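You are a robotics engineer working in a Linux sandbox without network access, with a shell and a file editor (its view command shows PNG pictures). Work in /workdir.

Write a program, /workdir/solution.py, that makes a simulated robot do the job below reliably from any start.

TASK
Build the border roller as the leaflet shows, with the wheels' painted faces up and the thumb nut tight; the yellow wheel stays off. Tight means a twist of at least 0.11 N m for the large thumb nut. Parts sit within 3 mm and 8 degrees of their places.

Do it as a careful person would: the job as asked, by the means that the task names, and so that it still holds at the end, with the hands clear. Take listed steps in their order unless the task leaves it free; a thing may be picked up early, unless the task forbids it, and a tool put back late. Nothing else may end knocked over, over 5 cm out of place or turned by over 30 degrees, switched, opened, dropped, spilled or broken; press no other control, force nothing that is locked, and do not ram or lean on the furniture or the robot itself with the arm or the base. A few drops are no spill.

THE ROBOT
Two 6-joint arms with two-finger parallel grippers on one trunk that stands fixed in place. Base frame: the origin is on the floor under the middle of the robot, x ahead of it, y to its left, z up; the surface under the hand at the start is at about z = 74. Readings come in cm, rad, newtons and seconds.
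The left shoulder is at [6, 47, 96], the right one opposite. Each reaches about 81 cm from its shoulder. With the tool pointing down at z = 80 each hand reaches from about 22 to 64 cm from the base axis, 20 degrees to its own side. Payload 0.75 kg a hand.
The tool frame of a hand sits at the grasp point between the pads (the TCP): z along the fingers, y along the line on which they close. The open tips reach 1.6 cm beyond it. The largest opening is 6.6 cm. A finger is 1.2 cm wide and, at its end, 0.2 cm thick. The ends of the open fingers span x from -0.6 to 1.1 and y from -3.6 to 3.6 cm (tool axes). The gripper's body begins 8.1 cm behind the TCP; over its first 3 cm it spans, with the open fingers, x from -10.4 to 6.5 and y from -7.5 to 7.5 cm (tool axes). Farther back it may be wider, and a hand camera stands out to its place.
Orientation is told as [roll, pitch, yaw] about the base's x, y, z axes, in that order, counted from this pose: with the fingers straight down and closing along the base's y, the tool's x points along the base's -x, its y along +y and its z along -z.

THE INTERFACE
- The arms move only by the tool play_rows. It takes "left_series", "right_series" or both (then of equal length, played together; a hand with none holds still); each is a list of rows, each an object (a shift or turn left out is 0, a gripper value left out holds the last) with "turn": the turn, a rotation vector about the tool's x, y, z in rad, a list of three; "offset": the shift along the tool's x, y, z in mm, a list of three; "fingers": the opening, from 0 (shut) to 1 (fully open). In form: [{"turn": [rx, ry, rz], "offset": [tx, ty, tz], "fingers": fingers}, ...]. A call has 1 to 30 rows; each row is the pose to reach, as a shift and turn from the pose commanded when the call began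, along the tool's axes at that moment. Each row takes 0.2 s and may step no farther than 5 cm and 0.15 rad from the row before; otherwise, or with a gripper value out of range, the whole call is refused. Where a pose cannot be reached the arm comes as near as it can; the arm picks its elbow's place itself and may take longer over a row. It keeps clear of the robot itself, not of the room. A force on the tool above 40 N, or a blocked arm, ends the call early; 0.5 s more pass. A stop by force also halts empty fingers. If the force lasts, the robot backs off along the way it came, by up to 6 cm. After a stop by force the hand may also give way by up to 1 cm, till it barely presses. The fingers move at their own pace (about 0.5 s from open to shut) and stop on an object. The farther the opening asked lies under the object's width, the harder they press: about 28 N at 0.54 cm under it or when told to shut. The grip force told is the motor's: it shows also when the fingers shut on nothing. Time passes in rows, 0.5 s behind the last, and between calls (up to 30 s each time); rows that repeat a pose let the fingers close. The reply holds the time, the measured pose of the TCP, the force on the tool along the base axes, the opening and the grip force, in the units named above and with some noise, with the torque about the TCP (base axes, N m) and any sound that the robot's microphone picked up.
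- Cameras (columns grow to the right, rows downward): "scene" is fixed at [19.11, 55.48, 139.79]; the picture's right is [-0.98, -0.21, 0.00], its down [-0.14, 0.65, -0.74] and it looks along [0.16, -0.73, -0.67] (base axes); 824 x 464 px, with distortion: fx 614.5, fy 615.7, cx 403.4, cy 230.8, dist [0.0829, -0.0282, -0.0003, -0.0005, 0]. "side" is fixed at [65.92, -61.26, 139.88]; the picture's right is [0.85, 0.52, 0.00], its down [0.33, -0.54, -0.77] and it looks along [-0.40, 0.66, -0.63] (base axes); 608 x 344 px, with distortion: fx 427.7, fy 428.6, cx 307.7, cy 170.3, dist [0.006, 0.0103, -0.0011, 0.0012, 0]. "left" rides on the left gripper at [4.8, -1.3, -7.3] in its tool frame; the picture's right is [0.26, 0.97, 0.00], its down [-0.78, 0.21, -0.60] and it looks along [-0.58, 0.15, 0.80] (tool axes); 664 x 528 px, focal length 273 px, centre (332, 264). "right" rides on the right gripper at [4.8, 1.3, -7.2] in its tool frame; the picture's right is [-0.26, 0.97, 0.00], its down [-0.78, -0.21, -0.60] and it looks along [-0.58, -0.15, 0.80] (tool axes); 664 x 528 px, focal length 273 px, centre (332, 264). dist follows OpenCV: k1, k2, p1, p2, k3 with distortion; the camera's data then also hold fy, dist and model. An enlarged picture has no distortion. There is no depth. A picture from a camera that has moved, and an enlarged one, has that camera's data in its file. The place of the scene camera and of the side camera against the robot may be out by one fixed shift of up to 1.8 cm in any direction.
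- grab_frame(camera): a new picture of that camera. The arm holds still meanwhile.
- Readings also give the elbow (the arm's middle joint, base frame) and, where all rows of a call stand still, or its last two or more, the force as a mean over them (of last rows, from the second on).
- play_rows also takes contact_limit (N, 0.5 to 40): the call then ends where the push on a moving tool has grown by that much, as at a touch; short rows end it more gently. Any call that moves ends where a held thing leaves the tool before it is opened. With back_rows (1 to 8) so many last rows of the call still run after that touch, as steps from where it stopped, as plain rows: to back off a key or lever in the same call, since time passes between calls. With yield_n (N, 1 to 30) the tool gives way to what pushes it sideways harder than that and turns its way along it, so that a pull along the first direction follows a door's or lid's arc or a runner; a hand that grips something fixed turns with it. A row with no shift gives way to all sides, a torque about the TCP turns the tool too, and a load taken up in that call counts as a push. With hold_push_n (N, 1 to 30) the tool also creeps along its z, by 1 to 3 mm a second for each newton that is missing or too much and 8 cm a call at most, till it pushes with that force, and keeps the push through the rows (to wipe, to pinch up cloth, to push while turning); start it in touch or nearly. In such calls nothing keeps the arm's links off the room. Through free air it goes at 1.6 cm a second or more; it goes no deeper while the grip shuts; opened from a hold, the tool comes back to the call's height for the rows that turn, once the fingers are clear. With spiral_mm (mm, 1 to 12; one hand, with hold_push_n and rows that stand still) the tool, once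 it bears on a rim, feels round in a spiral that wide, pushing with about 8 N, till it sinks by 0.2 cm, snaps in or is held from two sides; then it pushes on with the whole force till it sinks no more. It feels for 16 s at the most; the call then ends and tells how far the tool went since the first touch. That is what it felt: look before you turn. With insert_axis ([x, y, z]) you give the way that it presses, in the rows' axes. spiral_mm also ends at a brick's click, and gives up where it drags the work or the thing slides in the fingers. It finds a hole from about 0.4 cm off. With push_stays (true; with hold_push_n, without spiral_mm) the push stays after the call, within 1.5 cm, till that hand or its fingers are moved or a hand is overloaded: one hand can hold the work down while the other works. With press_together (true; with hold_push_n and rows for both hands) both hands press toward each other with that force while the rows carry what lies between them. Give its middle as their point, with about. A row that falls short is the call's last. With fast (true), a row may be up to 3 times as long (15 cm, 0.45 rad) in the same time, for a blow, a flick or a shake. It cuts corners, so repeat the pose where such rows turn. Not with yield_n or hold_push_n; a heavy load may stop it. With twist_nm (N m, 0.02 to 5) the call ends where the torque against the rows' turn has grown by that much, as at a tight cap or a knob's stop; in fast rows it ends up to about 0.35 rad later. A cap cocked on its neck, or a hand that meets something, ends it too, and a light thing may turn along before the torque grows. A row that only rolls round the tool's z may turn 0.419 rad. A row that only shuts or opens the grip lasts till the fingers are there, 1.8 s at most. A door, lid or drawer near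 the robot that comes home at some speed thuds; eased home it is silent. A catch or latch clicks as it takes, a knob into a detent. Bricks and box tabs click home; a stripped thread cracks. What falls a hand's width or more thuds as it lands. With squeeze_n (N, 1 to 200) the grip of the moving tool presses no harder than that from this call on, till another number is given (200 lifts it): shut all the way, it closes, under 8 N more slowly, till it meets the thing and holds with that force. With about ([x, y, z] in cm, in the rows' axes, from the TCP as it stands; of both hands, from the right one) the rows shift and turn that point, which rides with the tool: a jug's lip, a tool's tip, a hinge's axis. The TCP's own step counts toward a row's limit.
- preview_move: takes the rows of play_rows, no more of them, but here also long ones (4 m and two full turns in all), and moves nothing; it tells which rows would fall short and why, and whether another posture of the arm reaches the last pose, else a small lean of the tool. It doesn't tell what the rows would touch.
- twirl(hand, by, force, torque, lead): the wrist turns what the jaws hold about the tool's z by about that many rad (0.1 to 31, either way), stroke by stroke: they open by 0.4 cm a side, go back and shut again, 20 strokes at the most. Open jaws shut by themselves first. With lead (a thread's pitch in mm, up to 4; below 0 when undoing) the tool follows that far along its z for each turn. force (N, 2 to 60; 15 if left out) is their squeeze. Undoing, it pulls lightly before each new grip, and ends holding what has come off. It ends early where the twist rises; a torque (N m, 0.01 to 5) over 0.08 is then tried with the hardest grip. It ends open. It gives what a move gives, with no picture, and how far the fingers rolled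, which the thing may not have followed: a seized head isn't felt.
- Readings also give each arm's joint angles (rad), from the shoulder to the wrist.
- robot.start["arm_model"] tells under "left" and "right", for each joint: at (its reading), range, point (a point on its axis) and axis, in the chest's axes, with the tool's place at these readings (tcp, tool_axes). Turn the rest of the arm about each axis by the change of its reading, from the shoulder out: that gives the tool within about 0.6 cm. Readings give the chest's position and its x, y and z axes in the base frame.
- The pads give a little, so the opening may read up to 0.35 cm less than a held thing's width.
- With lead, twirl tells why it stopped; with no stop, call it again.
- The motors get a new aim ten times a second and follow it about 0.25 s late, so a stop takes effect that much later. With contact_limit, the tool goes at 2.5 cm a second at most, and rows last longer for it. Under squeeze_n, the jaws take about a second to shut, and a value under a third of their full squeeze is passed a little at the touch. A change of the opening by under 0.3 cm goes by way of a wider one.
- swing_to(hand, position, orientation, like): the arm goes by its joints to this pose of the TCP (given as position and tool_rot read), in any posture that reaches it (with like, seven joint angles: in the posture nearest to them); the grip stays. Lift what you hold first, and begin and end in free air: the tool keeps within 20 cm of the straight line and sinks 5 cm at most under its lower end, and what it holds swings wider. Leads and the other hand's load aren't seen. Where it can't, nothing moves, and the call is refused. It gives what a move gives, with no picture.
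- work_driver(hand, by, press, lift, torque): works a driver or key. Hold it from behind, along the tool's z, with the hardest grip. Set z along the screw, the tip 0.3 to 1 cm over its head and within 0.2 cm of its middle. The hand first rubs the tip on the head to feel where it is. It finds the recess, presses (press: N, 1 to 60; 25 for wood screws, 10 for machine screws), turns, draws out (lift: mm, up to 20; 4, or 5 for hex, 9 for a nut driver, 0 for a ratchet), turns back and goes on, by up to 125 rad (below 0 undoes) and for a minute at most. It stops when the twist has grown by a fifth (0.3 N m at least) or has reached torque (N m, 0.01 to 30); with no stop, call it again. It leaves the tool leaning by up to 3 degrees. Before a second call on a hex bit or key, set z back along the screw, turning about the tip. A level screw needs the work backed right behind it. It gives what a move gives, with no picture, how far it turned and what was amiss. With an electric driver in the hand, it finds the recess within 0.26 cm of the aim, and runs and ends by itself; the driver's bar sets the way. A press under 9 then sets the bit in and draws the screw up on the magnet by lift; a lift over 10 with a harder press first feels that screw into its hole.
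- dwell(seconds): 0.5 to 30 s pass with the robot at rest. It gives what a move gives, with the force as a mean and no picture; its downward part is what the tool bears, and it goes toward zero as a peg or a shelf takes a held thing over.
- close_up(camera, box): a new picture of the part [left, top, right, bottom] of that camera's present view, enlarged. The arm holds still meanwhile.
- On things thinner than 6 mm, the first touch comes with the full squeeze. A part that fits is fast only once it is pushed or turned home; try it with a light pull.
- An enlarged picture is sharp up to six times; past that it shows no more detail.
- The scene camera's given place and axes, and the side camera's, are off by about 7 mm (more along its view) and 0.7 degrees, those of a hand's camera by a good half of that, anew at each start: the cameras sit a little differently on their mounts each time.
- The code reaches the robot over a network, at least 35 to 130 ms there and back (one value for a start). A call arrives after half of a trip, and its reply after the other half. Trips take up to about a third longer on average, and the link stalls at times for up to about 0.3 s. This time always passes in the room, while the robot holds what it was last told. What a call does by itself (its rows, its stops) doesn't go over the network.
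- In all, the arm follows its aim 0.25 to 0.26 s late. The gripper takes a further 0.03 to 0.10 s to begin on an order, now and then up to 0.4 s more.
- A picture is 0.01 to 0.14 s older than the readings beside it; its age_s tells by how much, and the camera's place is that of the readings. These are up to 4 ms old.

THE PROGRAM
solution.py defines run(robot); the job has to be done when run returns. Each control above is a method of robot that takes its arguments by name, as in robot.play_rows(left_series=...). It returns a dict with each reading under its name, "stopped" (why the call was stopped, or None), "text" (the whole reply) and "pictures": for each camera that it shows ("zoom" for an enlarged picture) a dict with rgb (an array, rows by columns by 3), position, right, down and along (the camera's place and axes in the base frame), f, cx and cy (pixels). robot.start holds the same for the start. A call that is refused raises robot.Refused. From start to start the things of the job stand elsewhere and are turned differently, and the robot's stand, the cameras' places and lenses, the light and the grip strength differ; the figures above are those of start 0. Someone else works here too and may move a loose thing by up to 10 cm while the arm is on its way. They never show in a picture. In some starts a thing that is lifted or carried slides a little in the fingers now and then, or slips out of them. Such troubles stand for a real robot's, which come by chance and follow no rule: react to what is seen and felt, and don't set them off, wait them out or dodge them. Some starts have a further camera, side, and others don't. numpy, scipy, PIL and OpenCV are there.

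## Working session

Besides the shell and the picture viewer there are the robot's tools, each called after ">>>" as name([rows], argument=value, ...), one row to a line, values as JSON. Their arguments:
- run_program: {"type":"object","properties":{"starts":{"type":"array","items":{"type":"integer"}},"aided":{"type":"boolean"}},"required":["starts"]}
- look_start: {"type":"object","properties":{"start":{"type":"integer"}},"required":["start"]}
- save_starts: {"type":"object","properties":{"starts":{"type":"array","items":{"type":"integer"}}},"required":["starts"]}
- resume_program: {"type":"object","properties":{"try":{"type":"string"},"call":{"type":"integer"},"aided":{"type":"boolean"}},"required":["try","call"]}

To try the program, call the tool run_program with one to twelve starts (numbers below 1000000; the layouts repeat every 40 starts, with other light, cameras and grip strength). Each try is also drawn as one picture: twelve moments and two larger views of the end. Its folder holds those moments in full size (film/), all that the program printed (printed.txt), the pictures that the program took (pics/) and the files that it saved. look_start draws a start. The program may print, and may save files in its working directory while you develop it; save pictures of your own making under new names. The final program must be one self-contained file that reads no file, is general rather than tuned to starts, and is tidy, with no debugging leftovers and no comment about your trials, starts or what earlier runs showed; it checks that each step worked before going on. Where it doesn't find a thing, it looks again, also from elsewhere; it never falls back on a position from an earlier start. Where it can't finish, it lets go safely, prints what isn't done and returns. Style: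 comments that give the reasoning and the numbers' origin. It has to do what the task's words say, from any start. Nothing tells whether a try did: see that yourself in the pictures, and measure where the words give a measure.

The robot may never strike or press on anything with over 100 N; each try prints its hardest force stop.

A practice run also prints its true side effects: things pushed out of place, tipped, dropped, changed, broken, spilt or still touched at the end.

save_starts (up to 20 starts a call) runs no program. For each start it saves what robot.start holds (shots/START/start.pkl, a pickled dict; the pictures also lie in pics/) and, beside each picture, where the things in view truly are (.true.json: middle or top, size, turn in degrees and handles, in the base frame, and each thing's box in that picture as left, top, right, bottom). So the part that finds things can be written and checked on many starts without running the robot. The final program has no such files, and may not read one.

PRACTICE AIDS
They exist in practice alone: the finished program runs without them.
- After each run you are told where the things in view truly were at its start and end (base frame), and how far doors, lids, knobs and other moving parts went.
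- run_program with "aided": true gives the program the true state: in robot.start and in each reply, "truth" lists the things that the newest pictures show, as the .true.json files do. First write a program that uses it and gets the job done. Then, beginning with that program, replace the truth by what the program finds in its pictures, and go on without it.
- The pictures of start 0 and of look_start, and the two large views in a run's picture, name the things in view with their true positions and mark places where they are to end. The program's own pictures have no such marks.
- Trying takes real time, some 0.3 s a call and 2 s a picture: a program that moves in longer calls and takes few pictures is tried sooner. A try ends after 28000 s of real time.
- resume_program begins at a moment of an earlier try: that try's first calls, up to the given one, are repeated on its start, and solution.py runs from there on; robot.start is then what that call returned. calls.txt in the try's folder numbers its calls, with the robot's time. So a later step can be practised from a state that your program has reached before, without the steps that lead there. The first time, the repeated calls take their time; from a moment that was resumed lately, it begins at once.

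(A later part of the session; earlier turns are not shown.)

>>> run_program(starts=[200,201,202,203,206,207,208,210,212,213,214,215])

```text
start 200: the program ran to its end; ended at 828 s after 522 calls; force stops 0; side effects: none; picture: runs/038_start200/film.png
truly, at the start (base frame, cm): roller handle middle [30.0, -5.8, 79.1], turned -156.0 degrees; black spacer middle [45.2, -4.9, 74.4], turned -81.0 degrees; blue wave wheel middle [46.7, 6.9, 74.8], turned -94.0 degrees; black spacer middle [39.8, -27.9, 74.4], turned 20.0 degrees; green tree wheel middle [30.0, -19.4, 74.8], turned 174.0 degrees; black spacer middle [27.6, -25.6, 74.4], turned 26.0 degrees; red hill wheel middle [35.7, 10.4, 74.8], turned -150.0 degrees; large thumb nut middle [20.5, 6.7, 74.7], turned 47.0 degrees; red globe segment middle [30.6, -35.3, 79.9], turned -90.0 degrees; blue globe segment middle [22.4, -35.3, 79.9], turned -90.0 degrees; green globe segment middle [38.8, -35.3, 79.9], turned -90.0 degrees; yellow road wheel middle [45.7, -12.0, 74.8], turned -129.0 degrees; drying board middle [34.7, -35.0, 74.9], turned -90.0 degrees; purple globe segment middle [47.0, -35.3, 79.9], turned -90.0 degrees; model hut middle [38.8, 42.8, 75.3], turned 180.0 degrees; leaflet middle [66.4, -2.6, 87.3], turned -91.0 degrees
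truly, at the end (base frame, cm): roller handle middle [27.4, 3.1, 79.1], turned 69.0 degrees; black spacer middle [24.6, -4.4, 81.0], turned -9.0 degrees; blue wave wheel middle [24.6, -4.3, 77.4], turned 146.0 degrees; green tree wheel middle [24.6, -4.4, 79.8], turned 174.0 degrees; black spacer middle [24.6, -4.4, 76.2], turned -67.0 degrees; red hill wheel middle [24.6, -4.4, 82.2], turned -91.0 degrees; large thumb nut middle [24.6, -4.4, 83.8], turned 30.0 degrees; blue globe segment middle [22.4, -35.3, 79.9], turned -90.0 degrees; red globe segment middle [30.6, -35.3, 79.9], turned -90.0 degrees; green globe segment middle [38.8, -35.3, 79.9], turned -90.0 degrees; drying board middle [34.7, -35.0, 74.9], turned -90.0 degrees; globe pillar middle [38.2, -45.5, 84.0], turned 180.0 degrees; purple globe segment middle [47.0, -35.3, 79.9], turned -90.0 degrees; south cap middle [24.7, -48.0, 79.3], turned -90.0 degrees; model hut middle [38.8, 42.8, 75.3], turned 180.0 degrees; lighthouse tower middle [40.8, 48.4, 76.2], turned -175.0 degrees
Looking again: the spacer part is not where or as it was.
The roller is built and its nut is tight.

start 201: the program ran to its end; ended at 721 s after 479 calls; force stops 0; side effects: none; picture: runs/038_start201/film.png
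truly, at the start (base frame, cm): roller handle middle [29.1, -2.5, 79.1], turned -168.0 degrees; black spacer middle [36.4, 22.5, 74.4], turned -176.0 degrees; blue wave wheel middle [26.6, 11.6, 74.8], turned -114.0 degrees; black spacer middle [41.6, 22.5, 74.4], turned -121.0 degrees; green tree wheel middle [43.0, -19.4, 74.8], turned 126.0 degrees; black spacer middle [45.1, 0.9, 74.4], turned 92.0 degrees; red hill wheel middle [43.3, 12.2, 74.8], turned -27.0 degrees; large thumb nut middle [19.6, -10.5, 74.7], turned -16.0 degrees; red globe segment middle [30.6, -30.3, 79.9], turned -90.0 degrees; yellow road wheel middle [45.7, -7.0, 74.8], turned -129.0 degrees; green globe segment middle [38.8, -30.3, 79.9], turned -90.0 degrees; blue globe segment middle [22.4, -30.3, 79.9], turned -90.0 degrees; purple globe segment middle [47.0, -30.3, 79.9], turned -90.0 degrees; drying board middle [34.7, -30.0, 74.9], turned -90.0 degrees; globe pillar middle [38.2, -40.5, 84.0], turned 180.0 degrees; leaflet middle [67.7, -1.3, 87.3], turned -82.0 degrees
truly, at the end (base frame, cm): roller handle middle [27.7, -5.5, 79.1], turned -78.0 degrees; black spacer middle [26.0, 2.3, 78.6], turned 169.0 degrees; blue wave wheel middle [26.0, 2.3, 77.4], turned 110.0 degrees; black spacer middle [26.0, 2.3, 76.2], turned -93.0 degrees; green tree wheel middle [26.0, 2.2, 79.8], turned 36.0 degrees; black spacer middle [26.0, 2.3, 81.0], turned 77.0 degrees; red hill wheel middle [26.0, 2.3, 82.2], turned -44.0 degrees; large thumb nut middle [26.0, 2.3, 83.8], turned 157.0 degrees; red globe segment middle [30.6, -30.3, 79.9], turned -90.0 degrees; blue globe segment middle [22.4, -30.3, 79.9], turned -90.0 degrees; green globe segment middle [38.8, -30.3, 79.9], turned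 -90.0 degrees; globe pillar middle [38.2, -40.5, 84.0], turned 180.0 degrees; drying board middle [34.7, -30.0, 74.9], turned -90.0 degrees; south cap middle [24.7, -43.0, 79.3], turned -90.0 degrees; purple globe segment middle [47.0, -30.3, 79.9], turned -90.0 degrees; weighted globe foot middle [34.7, -55.0, 75.7], turned -90.0 degrees
Looking again: the nut part is not where or as it was.
The roller is built and its nut is tight.

start 202: the program ran to its end; ended at 572 s after 421 calls; force stops 0; side effects: none; picture: runs/038_start202/film.png
truly, at the start (base frame, cm): roller handle middle [28.5, 0.5, 79.1], turned 133.0 degrees; black spacer middle [33.5, 14.6, 74.4], turned 141.0 degrees; blue wave wheel middle [45.4, 8.2, 74.8], turned -165.0 degrees; black spacer middle [26.7, 22.1, 74.4], turned 37.0 degrees; green tree wheel middle [40.1, -15.4, 74.8], turned -72.0 degrees; black spacer middle [44.7, -9.0, 74.4], turned -21.0 degrees; red hill wheel middle [43.4, 16.8, 74.8], turned -177.0 degrees; large thumb nut middle [32.1, 23.7, 74.7], turned 57.0 degrees; green globe segment middle [38.8, -25.3, 79.9], turned -90.0 degrees; red globe segment middle [30.6, -25.3, 79.9], turned -90.0 degrees; purple globe segment middle [47.0, -25.3, 79.9], turned -90.0 degrees; drying board middle [34.7, -25.0, 74.9], turned -90.0 degrees; blue globe segment middle [22.4, -25.3, 79.9], turned -90.0 degrees; globe pillar middle [38.2, -35.5, 84.0], turned 180.0 degrees; yellow road wheel middle [45.7, -2.0, 74.8], turned -129.0 degrees; south cap middle [24.7, -38.0, 79.3], turned -90.0 degrees
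truly, at the end (base frame, cm): roller handle middle [28.0, 7.2, 79.1], turned 91.0 degrees; black spacer middle [28.1, -0.7, 76.2], turned 148.0 degrees; blue wave wheel middle [28.1, -0.7, 77.4], turned -126.0 degrees; black spacer middle [28.1, -0.7, 81.0], turned 21.0 degrees; green tree wheel middle [28.1, -0.7, 79.8], turned -147.0 degrees; black spacer middle [28.1, -0.7, 78.6], turned -81.0 degrees; red hill wheel middle [28.1, -0.7, 82.2], turned -148.0 degrees; large thumb nut middle [28.1, -0.7, 83.8], turned 86.0 degrees; red globe segment middle [30.6, -25.3, 79.9], turned -90.0 degrees; blue globe segment middle [22.4, -25.3, 79.9], turned -90.0 degrees; green globe segment middle [38.8, -25.3, 79.9], turned -90.0 degrees; globe pillar middle [38.2, -35.5, 84.0], turned 180.0 degrees; south cap middle [24.7, -38.0, 79.3], turned -90.0 degrees; drying board middle [34.7, -25.0, 74.9], turned -90.0 degrees; purple globe segment middle [47.0, -25.3, 79.9], turned -90.0 degrees; weighted globe foot middle [34.7, -50.0, 75.7], turned -90.0 degrees
The roller is built and its nut is tight.

start 203: the program ran to its end; ended at 694 s after 475 calls; force stops 0; side effects: none; picture: runs/038_start203/film.png
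truly, at the start (base frame, cm): roller handle middle [43.5, 19.3, 79.1], turned -175.0 degrees; black spacer middle [27.2, -18.1, 74.4], turned 67.0 degrees; blue wave wheel middle [47.7, 31.4, 74.8], turned 147.0 degrees; black spacer middle [49.4, 12.4, 74.4], turned 4.0 degrees; green tree wheel middle [26.3, -3.1, 74.8], turned -132.0 degrees; black spacer middle [24.3, -13.9, 74.4], turned -179.0 degrees; red hill wheel middle [27.0, 16.9, 74.8], turned 138.0 degrees; large thumb nut middle [48.4, 5.2, 74.7], turned -89.0 degrees; yellow road wheel middle [45.7, -2.0, 74.8], turned -129.0 degrees; green globe segment middle [38.8, -25.3, 79.9], turned -90.0 degrees; red globe segment middle [30.6, -25.3, 79.9], turned -90.0 degrees; model hut middle [38.8, 52.8, 75.3], turned 180.0 degrees; purple globe segment middle [47.0, -25.3, 79.9], turned -90.0 degrees; blue globe segment middle [22.4, -25.3, 79.9], turned -90.0 degrees; drying board middle [34.7, -25.0, 74.9], turned -90.0 degrees; lighthouse tower middle [40.8, 58.4, 76.2], turned -175.0 degrees
truly, at the end (base frame, cm): roller handle middle [33.9, 7.5, 79.1], turned 78.0 degrees; black spacer middle [32.2, -0.3, 81.0], turned -51.0 degrees; blue wave wheel middle [32.2, -0.3, 77.4], turned 178.0 degrees; black spacer middle [32.3, -0.3, 76.2], turned 129.0 degrees; green tree wheel middle [32.3, -0.3, 79.8], turned -146.0 degrees; black spacer middle [32.3, -0.3, 78.6], turned 153.0 degrees; red hill wheel middle [32.2, -0.3, 82.2], turned 151.0 degrees; large thumb nut middle [32.3, -0.3, 83.8], turned -30.0 degrees; red globe segment middle [30.6, -25.3, 79.9], turned -90.0 degrees; blue globe segment middle [22.4, -25.3, 79.9], turned -90.0 degrees; green globe segment middle [38.8, -25.3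, 79.9], turned -90.0 degrees; globe pillar middle [38.2, -35.5, 84.0], turned 180.0 degrees; south cap middle [24.7, -38.0, 79.3], turned -90.0 degrees; drying board middle [34.7, -25.0, 74.9], turned -90.0 degrees; purple globe segment middle [47.0, -25.3, 79.9], turned -90.0 degrees; weighted globe foot middle [34.7, -50.0, 75.7], turned -90.0 degrees
Looking again: the left arm did not arrive (stopped in row 8 (left hand): the held thing left the tool; the commanded pose is now the measured one).
The roller is built and its nut is tight.

start 206: the program ran to its end; ended at 499 s after 382 calls; force stops 0; side effects: none; picture: runs/038_start206/film.png
truly, at the start (base frame, cm): roller handle middle [31.2, 10.0, 79.1], turned 79.0 degrees; black spacer middle [30.3, -3.7, 74.4], turned -138.0 degrees; blue wave wheel middle [48.1, -2.6, 74.8], turned 62.0 degrees; black spacer middle [35.0, -8.7, 74.4], turned 63.0 degrees; green tree wheel middle [45.0, -18.3, 74.8], turned -161.0 degrees; black spacer middle [37.8, -13.4, 74.4], turned 154.0 degrees; red hill wheel middle [42.5, 9.5, 74.8], turned 72.0 degrees; large thumb nut middle [32.8, -19.7, 74.7], turned -86.0 degrees; blue globe segment middle [32.4, -35.3, 79.9], turned -90.0 degrees; red globe segment middle [40.6, -35.3, 79.9], turned -90.0 degrees; yellow road wheel middle [55.7, -12.0, 74.8], turned -129.0 degrees; green globe segment middle [48.8, -35.3, 79.9], turned -90.0 degrees; drying board middle [44.7, -35.0, 74.9], turned -90.0 degrees
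truly, at the end (base frame, cm): roller handle middle [31.2, 10.1, 79.1], turned 80.0 degrees; black spacer middle [29.8, 2.3, 81.0], turned 138.0 degrees; blue wave wheel middle [29.8, 2.3, 77.4], turned 2.0 degrees; black spacer middle [29.8, 2.3, 78.6], turned 107.0 degrees; green tree wheel middle [29.8, 2.3, 79.8], turned 149.0 degrees; black spacer middle [29.7, 2.2, 76.2], turned 98.0 degrees; red hill wheel middle [29.8, 2.3, 82.2], turned 86.0 degrees; large thumb nut middle [29.7, 2.3, 83.8], turned -147.0 degrees; blue globe segment middle [32.4, -35.3, 79.9], turned -90.0 degrees; red globe segment middle [40.6, -35.3, 79.9], turned -90.0 degrees; green globe segment middle [48.8, -35.3, 79.9], turned -90.0 degrees; south cap middle [34.7, -48.0, 79.3], turned -90.0 degrees; drying board middle [44.7, -35.0, 74.9], turned -90.0 degrees; globe pillar middle [48.2, -45.5, 84.0], turned 180.0 degrees; model hut middle [48.8, 42.8, 75.3], turned 180.0 degrees; purple globe segment middle [57.0, -35.3, 79.9], turned -90.0 degrees
The roller is built and its nut is tight.

start 207: the program ran to its end; ended at 652 s after 426 calls; force stops 0; side effects: none; picture: runs/038_start207/film.png
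truly, at the start (base frame, cm): roller handle middle [37.8, -13.1, 79.1], turned 151.0 degrees; black spacer middle [51.4, -2.0, 74.4], turned 35.0 degrees; blue wave wheel middle [34.9, -1.1, 74.8], turned -89.0 degrees; black spacer middle [41.6, 13.8, 74.4], turned -44.0 degrees; green tree wheel middle [50.2, -26.6, 74.8], turned 3.0 degrees; black spacer middle [30.4, -30.0, 74.4], turned -148.0 degrees; red hill wheel middle [53.0, 10.1, 74.8], turned 129.0 degrees; large thumb nut middle [37.1, -27.4, 74.7], turned -162.0 degrees; red globe segment middle [40.6, -40.3, 79.9], turned -90.0 degrees; green globe segment middle [48.8, -40.3, 79.9], turned -90.0 degrees; blue globe segment middle [32.4, -40.3, 79.9], turned -90.0 degrees; purple globe segment middle [57.0, -40.3, 79.9], turned -90.0 degrees; drying board middle [44.7, -40.0, 74.9], turned -90.0 degrees; globe pillar middle [48.2, -50.5, 84.0], turned -180.0 degrees; south cap middle [34.7, -53.0, 79.3], turned -90.0 degrees; yellow road wheel middle [55.7, -17.0, 74.8], turned -129.0 degrees
truly, at the end (base frame, cm): roller handle middle [30.3, -6.0, 79.1], turned -92.0 degrees; black spacer middle [30.5, 2.0, 81.0], turned -26.0 degrees; blue wave wheel middle [30.5, 1.9, 77.4], turned 105.0 degrees; black spacer middle [30.5, 1.9, 76.2], turned -17.0 degrees; green tree wheel middle [30.5, 1.9, 79.8], turned -13.0 degrees; black spacer middle [30.5, 1.9, 78.6], turned 74.0 degrees; red hill wheel middle [30.5, 1.9, 82.2], turned 144.0 degrees; large thumb nut middle [30.5, 1.9, 83.8], turned -173.0 degrees; blue globe segment middle [32.4, -40.3, 79.9], turned -90.0 degrees; red globe segment middle [40.6, -40.3, 79.9], turned -90.0 degrees; green globe segment middle [48.8, -40.3, 79.9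], turned -90.0 degrees; drying board middle [44.7, -40.0, 74.9], turned -90.0 degrees; south cap middle [34.7, -53.0, 79.3], turned -90.0 degrees; model hut middle [48.8, 37.8, 75.3], turned 180.0 degrees; long sand layer middle [44.0, 47.4, 74.5], turned -90.0 degrees; globe pillar middle [48.2, -50.5, 84.0], turned -180.0 degrees
The roller is built and its nut is tight.

start 208: the program ran to its end; ended at 609 s after 424 calls; force stops 0; side effects: none; picture: runs/038_start208/film.png
truly, at the start (base frame, cm): roller handle middle [24.6, -13.2, 79.1], turned -97.0 degrees; black spacer middle [42.2, 11.4, 74.4], turned -137.0 degrees; blue wave wheel middle [52.0, 13.2, 74.8], turned -97.0 degrees; black spacer middle [33.2, -1.6, 74.4], turned 91.0 degrees; green tree wheel middle [38.7, -11.2, 74.8], turned -134.0 degrees; black spacer middle [50.2, -19.4, 74.4], turned -152.0 degrees; red hill wheel middle [32.2, 11.6, 74.8], turned 17.0 degrees; large thumb nut middle [38.7, 2.1, 74.7], turned -104.0 degrees; red globe segment middle [35.6, -30.3, 79.9], turned -90.0 degrees; green globe segment middle [43.8, -30.3, 79.9], turned -90.0 degrees; blue globe segment middle [27.4, -30.3, 79.9], turned -90.0 degrees; drying board middle [39.7, -30.0, 74.9], turned -90.0 degrees; purple globe segment middle [52.0, -30.3, 79.9], turned -90.0 degrees; yellow road wheel middle [50.7, -7.0, 74.8], turned -129.0 degrees; globe pillar middle [43.2, -40.5, 84.0], turned -180.0 degrees; south cap middle [29.7, -43.0, 79.3], turned -90.0 degrees
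truly, at the end (base frame, cm): roller handle middle [27.2, -4.5, 79.1], turned -69.0 degrees; black spacer middle [24.3, 2.9, 76.2], turned -123.0 degrees; blue wave wheel middle [24.3, 2.9, 77.4], turned 117.0 degrees; black spacer middle [24.3, 2.9, 81.0], turned 127.0 degrees; green tree wheel middle [24.3, 2.9, 79.8], turned -167.0 degrees; black spacer middle [24.3, 2.9, 78.6], turned 128.0 degrees; red hill wheel middle [24.3, 2.9, 82.2], turned -59.0 degrees; large thumb nut middle [24.3, 2.9, 83.8], turned -69.0 degrees; blue globe segment middle [27.4, -30.3, 79.9], turned -90.0 degrees; red globe segment middle [35.6, -30.3, 79.9], turned -90.0 degrees; green globe segment middle [43.8, -30.3, 79.9], turned -90.0 degrees; south cap middle [29.7, -43.0, 79.3], turned -90.0 degrees; drying board middle [39.7, -30.0, 74.9], turned -90.0 degrees; globe pillar middle [43.2, -40.5, 84.0], turned -180.0 degrees; purple globe segment middle [52.0, -30.3, 79.9], turned -90.0 degrees; model hut middle [43.8, 47.8, 75.3], turned 180.0 degrees
The roller is built and its nut is tight.

start 210: the program ran to its end; ended at 727 s after 475 calls; force stops 0; side effects: none; picture: runs/038_start210/film.png
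truly, at the start (base frame, cm): roller handle middle [39.9, -12.7, 79.1], turned -160.0 degrees; black spacer middle [29.3, 5.9, 74.4], turned -145.0 degrees; blue wave wheel middle [49.2, 3.7, 74.8], turned -12.0 degrees; black spacer middle [44.7, -20.8, 74.4], turned -180.0 degrees; green tree wheel middle [49.4, -27.3, 74.8], turned -85.0 degrees; black spacer middle [54.4, -7.8, 74.4], turned 14.0 degrees; red hill wheel middle [38.9, 9.2, 74.8], turned -48.0 degrees; large thumb nut middle [39.1, -28.5, 74.7], turned 9.0 degrees; blue globe segment middle [32.4, -40.3, 79.9], turned -90.0 degrees; model hut middle [48.8, 37.8, 75.3], turned 180.0 degrees; red globe segment middle [40.6, -40.3, 79.9], turned -90.0 degrees; yellow road wheel middle [55.7, -17.0, 74.8], turned -129.0 degrees; green globe segment middle [48.8, -40.3, 79.9], turned -90.0 degrees; lighthouse tower middle [50.8, 43.4, 76.2], turned -175.0 degrees; leaflet middle [72.1, -7.3, 87.3], turned -86.0 degrees; drying board middle [44.7, -40.0, 74.9], turned -90.0 degrees
truly, at the end (base frame, cm): roller handle middle [30.9, -10.2, 79.1], turned -86.0 degrees; black spacer middle [30.3, -2.2, 78.6], turned -40.0 degrees; blue wave wheel middle [30.3, -2.2, 77.4], turned 59.0 degrees; black spacer middle [30.3, -2.2, 76.2], turned -165.0 degrees; green tree wheel middle [30.3, -2.2, 79.8], turned -50.0 degrees; black spacer middle [30.3, -2.2, 81.0], turned 7.0 degrees; red hill wheel middle [30.3, -2.3, 82.2], turned 1.0 degrees; large thumb nut middle [30.3, -2.2, 83.8], turned -38.0 degrees; blue globe segment middle [32.4, -40.3, 79.9], turned -90.0 degrees; red globe segment middle [40.6, -40.3, 79.9], turned -90.0 degrees; green globe segment middle [48.8, -40.3, 79.9], turned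 -90.0 degrees; drying board middle [44.7, -40.0, 74.9], turned -90.0 degrees; south cap middle [34.7, -53.0, 79.3], turned -90.0 degrees; model hut middle [48.8, 37.8, 75.3], turned 180.0 degrees; long sand layer middle [44.0, 47.4, 74.5], turned -90.0 degrees; lighthouse tower middle [50.8, 43.4, 76.2], turned -175.0 degrees
Looking again: the spacer part is not where or as it was.
The roller is built and its nut is tight.

start 212: the program ran to its end; ended at 615 s after 421 calls; force stops 0; side effects: none; picture: runs/038_start212/film.png
truly, at the start (base frame, cm): roller handle middle [33.9, 1.8, 79.1], turned -143.0 degrees; black spacer middle [32.4, 26.1, 74.4], turned 15.0 degrees; blue wave wheel middle [52.8, 12.2, 74.8], turned -49.0 degrees; black spacer middle [29.4, 16.1, 74.4], turned -93.0 degrees; green tree wheel middle [37.6, -13.3, 74.8], turned 172.0 degrees; black spacer middle [26.6, -16.2, 74.4], turned -8.0 degrees; red hill wheel middle [49.8, 21.4, 74.8], turned 164.0 degrees; large thumb nut middle [40.4, 24.8, 74.7], turned 89.0 degrees; red globe segment middle [35.6, -25.3, 79.9], turned -90.0 degrees; blue globe segment middle [27.4, -25.3, 79.9], turned -90.0 degrees; green globe segment middle [43.8, -25.3, 79.9], turned -90.0 degrees; drying board middle [39.7, -25.0, 74.9], turned -90.0 degrees; purple globe segment middle [52.0, -25.3, 79.9], turned -90.0 degrees; yellow road wheel middle [50.7, -2.0, 74.8], turned -129.0 degrees; globe pillar middle [43.2, -35.5, 84.0], turned 180.0 degrees; south cap middle [29.7, -38.0, 79.3], turned -90.0 degrees
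truly, at the end (base frame, cm): roller handle middle [33.5, -3.1, 79.1], turned -39.0 degrees; black spacer middle [27.4, 1.9, 76.2], turned 45.0 degrees; blue wave wheel middle [27.4, 1.9, 77.4], turned -124.0 degrees; black spacer middle [27.4, 1.9, 78.6], turned -78.0 degrees; green tree wheel middle [27.4, 1.9, 79.8], turned 81.0 degrees; black spacer middle [27.4, 1.9, 81.0], turned -115.0 degrees; red hill wheel middle [27.4, 1.9, 82.2], turned 148.0 degrees; large thumb nut middle [27.3, 1.9, 83.8], turned 73.0 degrees; blue globe segment middle [27.4, -25.3, 79.9], turned -90.0 degrees; red globe segment middle [35.6, -25.3, 79.9], turned -90.0 degrees; south cap middle [29.7, -38.0, 79.3], turned -90.0 degrees; green globe segment middle [43.8, -25.3, 79.9], turned -90.0 degrees; globe pillar middle [43.2, -35.5, 84.0], turned 180.0 degrees; drying board middle [39.7, -25.0, 74.9], turned -90.0 degrees; purple globe segment middle [52.0, -25.3, 79.9], turned -90.0 degrees; weighted globe foot middle [39.7, -50.0, 75.7], turned -90.0 degrees
The roller is built and its nut is tight.

start 213: the program ran to its end; ended at 695 s after 474 calls; force stops 0; side effects: none; picture: runs/038_start213/film.png
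truly, at the start (base frame, cm): roller handle middle [34.0, 2.8, 79.1], turned -10.0 degrees; black spacer middle [45.6, 12.8, 74.4], turned 86.0 degrees; blue wave wheel middle [55.6, 20.0, 74.8], turned 88.0 degrees; black spacer middle [33.7, 15.3, 74.4], turned -63.0 degrees; green tree wheel middle [28.5, -9.5, 74.8], turned -134.0 degrees; black spacer middle [34.8, -20.9, 74.4], turned 2.0 degrees; red hill wheel middle [48.8, 2.5, 74.8], turned 107.0 degrees; large thumb nut middle [29.3, 21.2, 74.7], turned -20.0 degrees; blue globe segment middle [27.4, -30.3, 79.9], turned -90.0 degrees; red globe segment middle [35.6, -30.3, 79.9], turned -90.0 degrees; model hut middle [43.8, 47.8, 75.3], turned 180.0 degrees; green globe segment middle [43.8, -30.3, 79.9], turned -90.0 degrees; yellow road wheel middle [50.7, -7.0, 74.8], turned -129.0 degrees; lighthouse tower middle [45.8, 53.4, 76.2], turned -175.0 degrees; drying board middle [39.7, -30.0, 74.9], turned -90.0 degrees; purple globe segment middle [52.0, -30.3, 79.9], turned -90.0 degrees
truly, at the end (base frame, cm): roller handle middle [32.0, -3.3, 79.1], turned -42.0 degrees; black spacer middle [26.0, 2.0, 78.6], turned 29.0 degrees; blue wave wheel middle [26.0, 2.0, 77.4], turned -25.0 degrees; black spacer middle [26.0, 1.9, 76.2], turned -21.0 degrees; green tree wheel middle [26.0, 1.9, 79.8], turned -121.0 degrees; red hill wheel middle [26.0, 1.9, 82.2], turned 91.0 degrees; large thumb nut middle [26.0, 1.9, 83.8], turned -49.0 degrees; blue globe segment middle [27.4, -30.3, 79.9], turned -90.0 degrees; red globe segment middle [35.6, -30.3, 79.9], turned -90.0 degrees; green globe segment middle [43.8, -30.3, 79.9], turned -90.0 degrees; south cap middle [29.7, -43.0, 79.3], turned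 -90.0 degrees; drying board middle [39.7, -30.0, 74.9], turned -90.0 degrees; globe pillar middle [43.2, -40.5, 84.0], turned 180.0 degrees; purple globe segment middle [52.0, -30.3, 79.9], turned -90.0 degrees; model hut middle [43.8, 47.8, 75.3], turned 180.0 degrees; weighted globe foot middle [39.7, -55.0, 75.7], turned -90.0 degrees
Looking again: the right arm did not arrive (stopped in row 7 (right hand): the held thing left the tool; the commanded pose is now the measured one).
The roller is built and its nut is tight.

start 214: the program ran to its end; ended at 733 s after 480 calls; force stops 0; side effects: none; picture: runs/038_start214/film.png
truly, at the start (base frame, cm): roller handle middle [46.4, -3.5, 79.1], turned -168.0 degrees; black spacer middle [36.0, 9.0, 74.4], turned 43.0 degrees; blue wave wheel middle [59.1, 12.7, 74.8], turned 153.0 degrees; black spacer middle [48.8, 5.4, 74.4], turned 37.0 degrees; green tree wheel middle [34.4, -16.0, 74.8], turned 23.0 degrees; black spacer middle [45.0, -18.2, 74.4], turned -53.0 degrees; red hill wheel middle [32.0, 16.9, 74.8], turned 124.0 degrees; large thumb nut middle [43.9, 7.0, 74.7], turned 112.0 degrees; blue globe segment middle [32.4, -35.3, 79.9], turned -90.0 degrees; red globe segment middle [40.6, -35.3, 79.9], turned -90.0 degrees; green globe segment middle [48.8, -35.3, 79.9], turned -90.0 degrees; yellow road wheel middle [55.7, -12.0, 74.8], turned -129.0 degrees; drying board middle [44.7, -35.0, 74.9], turned -90.0 degrees; purple globe segment middle [57.0, -35.3, 79.9], turned -90.0 degrees; globe pillar middle [48.2, -45.5, 84.0], turned 180.0 degrees; south cap middle [34.7, -48.0, 79.3], turned -90.0 degrees
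truly, at the end (base frame, cm): roller handle middle [29.2, -7.8, 79.1], turned -93.0 degrees; black spacer middle [29.5, 0.2, 78.6], turned 15.0 degrees; blue wave wheel middle [29.5, 0.2, 77.4], turned -176.0 degrees; black spacer middle [29.5, 0.2, 81.0], turned 82.0 degrees; green tree wheel middle [29.5, 0.2, 79.8], turned -6.0 degrees; black spacer middle [29.6, 0.2, 76.2], turned -40.0 degrees; red hill wheel middle [29.5, 0.2, 82.2], turned 169.0 degrees; large thumb nut middle [29.6, 0.2, 83.8], turned -143.0 degrees; blue globe segment middle [32.4, -35.3, 79.9], turned -90.0 degrees; red globe segment middle [40.6, -35.3, 79.9], turned -90.0 degrees; green globe segment middle [48.8, -35.3, 79.9], turned -90.0 degrees; south cap middle [34.7, -48.0, 79.3], turned -90.0 degrees; drying board middle [44.7, -35.0, 74.9], turned -90.0 degrees; globe pillar middle [48.2, -45.5, 84.0], turned 180.0 degrees; model hut middle [48.8, 42.8, 75.3], turned 180.0 degrees; purple globe segment middle [57.0, -35.3, 79.9], turned -90.0 degrees
Looking again: the spacer part is not where or as it was.
The roller is built and its nut is tight.

start 215: the program ran to its end; ended at 615 s after 422 calls; force stops 0; side effects: none; picture: runs/038_start215/film.png
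truly, at the start (base frame, cm): roller handle middle [38.0, -1.0, 79.1], turned -75.0 degrees; black spacer middle [48.4, 5.3, 74.4], turned -31.0 degrees; blue wave wheel middle [59.9, 19.5, 74.8], turned -89.0 degrees; black spacer middle [45.9, 10.6, 74.4], turned -44.0 degrees; green tree wheel middle [49.1, -5.5, 74.8], turned -135.0 degrees; black spacer middle [52.1, 17.5, 74.4], turned -1.0 degrees; red hill wheel middle [56.8, 8.6, 74.8], turned 174.0 degrees; large thumb nut middle [35.0, -16.3, 74.7], turned -129.0 degrees; blue globe segment middle [37.4, -30.3, 79.9], turned -90.0 degrees; red globe segment middle [45.6, -30.3, 79.9], turned -90.0 degrees; yellow road wheel middle [60.7, -7.0, 74.8], turned -129.0 degrees; green globe segment middle [53.8, -30.3, 79.9], turned -90.0 degrees; drying board middle [49.7, -30.0, 74.9], turned -90.0 degrees; purple globe segment middle [62.0, -30.3, 79.9], turned -90.0 degrees
truly, at the end (base frame, cm): roller handle middle [40.0, -5.9, 79.1], turned -47.0 degrees; black spacer middle [34.5, -0.1, 81.0], turned 30.0 degrees; blue wave wheel middle [34.5, -0.1, 77.4], turned -46.0 degrees; black spacer middle [34.5, -0.1, 76.2], turned 29.0 degrees; green tree wheel middle [34.5, -0.1, 79.8], turned 163.0 degrees; black spacer middle [34.5, -0.1, 78.6], turned 56.0 degrees; red hill wheel middle [34.5, -0.1, 82.2], turned -142.0 degrees; large thumb nut middle [34.5, -0.1, 83.8], turned -159.0 degrees; blue globe segment middle [37.4, -30.3, 79.9], turned -90.0 degrees; red globe segment middle [45.6, -30.3, 79.9], turned -90.0 degrees; south cap middle [39.7, -43.0, 79.3], turned -90.0 degrees; green globe segment middle [53.8, -30.3, 79.9], turned -90.0 degrees; drying board middle [49.7, -30.0, 74.9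], turned -90.0 degrees; globe pillar middle [53.2, -40.5, 84.0], turned 180.0 degrees
The roller is built and its nut is tight.
```

```bash
cd /workdir; md5sum solution.py dev/sol_038_clean.py; wc solution.py; ls runs | tail -15; ls runs/038_start203
```

```text
8bf7cef57bc9123cf009834fc9b2e200  solution.py
8bf7cef57bc9123cf009834fc9b2e200  dev/sol_038_clean.py
 1665 10970 84787 solution.py
037_start195
037_start196
037_start198
038_start200
038_start201
038_start202
038_start203
038_start206
038_start207
038_start208
038_start210
038_start212
038_start213
038_start214
038_start215
calls.txt
film
film.png
pics
printed.txt
solution.py
```

View /workdir/runs/038_start203/film.png

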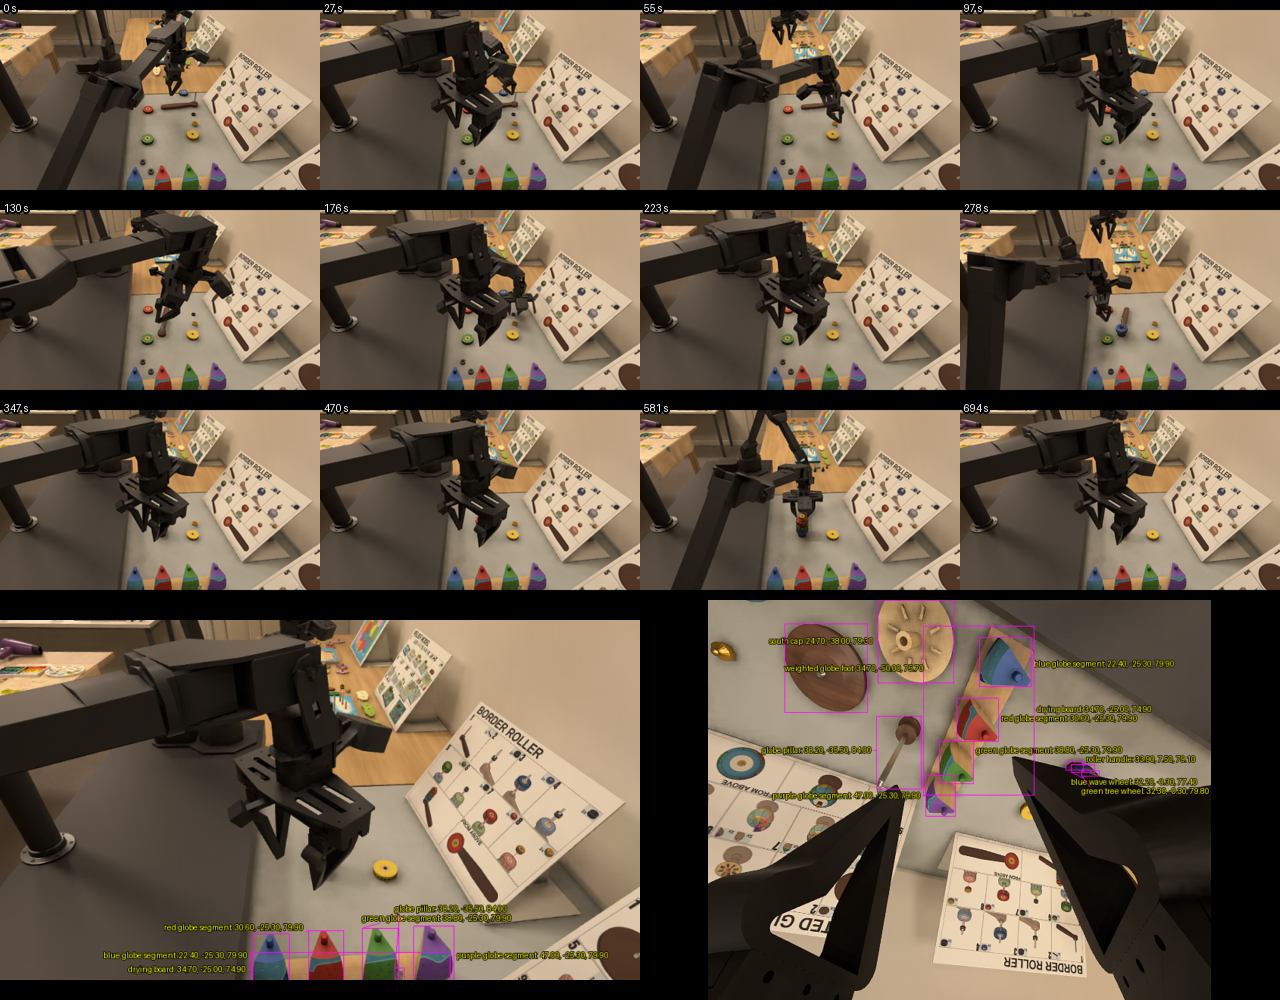

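```bash
cd /workdir; for s in 200 201 203 210 213 214; do echo "== $s"; cat runs/038_start$s/printed.txt | head -30; done
```

```text
== 200
Looking again: the spacer part is not where or as it was.
The roller is built and its nut is tight.
== 201
Looking again: the nut part is not where or as it was.
The roller is built and its nut is tight.
== 203
Looking again: the left arm did not arrive (stopped in row 8 (left hand): the held thing left the tool; the commanded pose is now the measured one).
The roller is built and its nut is tight.
== 210
Looking again: the spacer part is not where or as it was.
The roller is built and its nut is tight.
== 213
Looking again: the right arm did not arrive (stopped in row 7 (right hand): the held thing left the tool; the commanded pose is now the measured one).
The roller is built and its nut is tight.
== 214
Looking again: the spacer part is not where or as it was.
The roller is built and its nut is tight.
```

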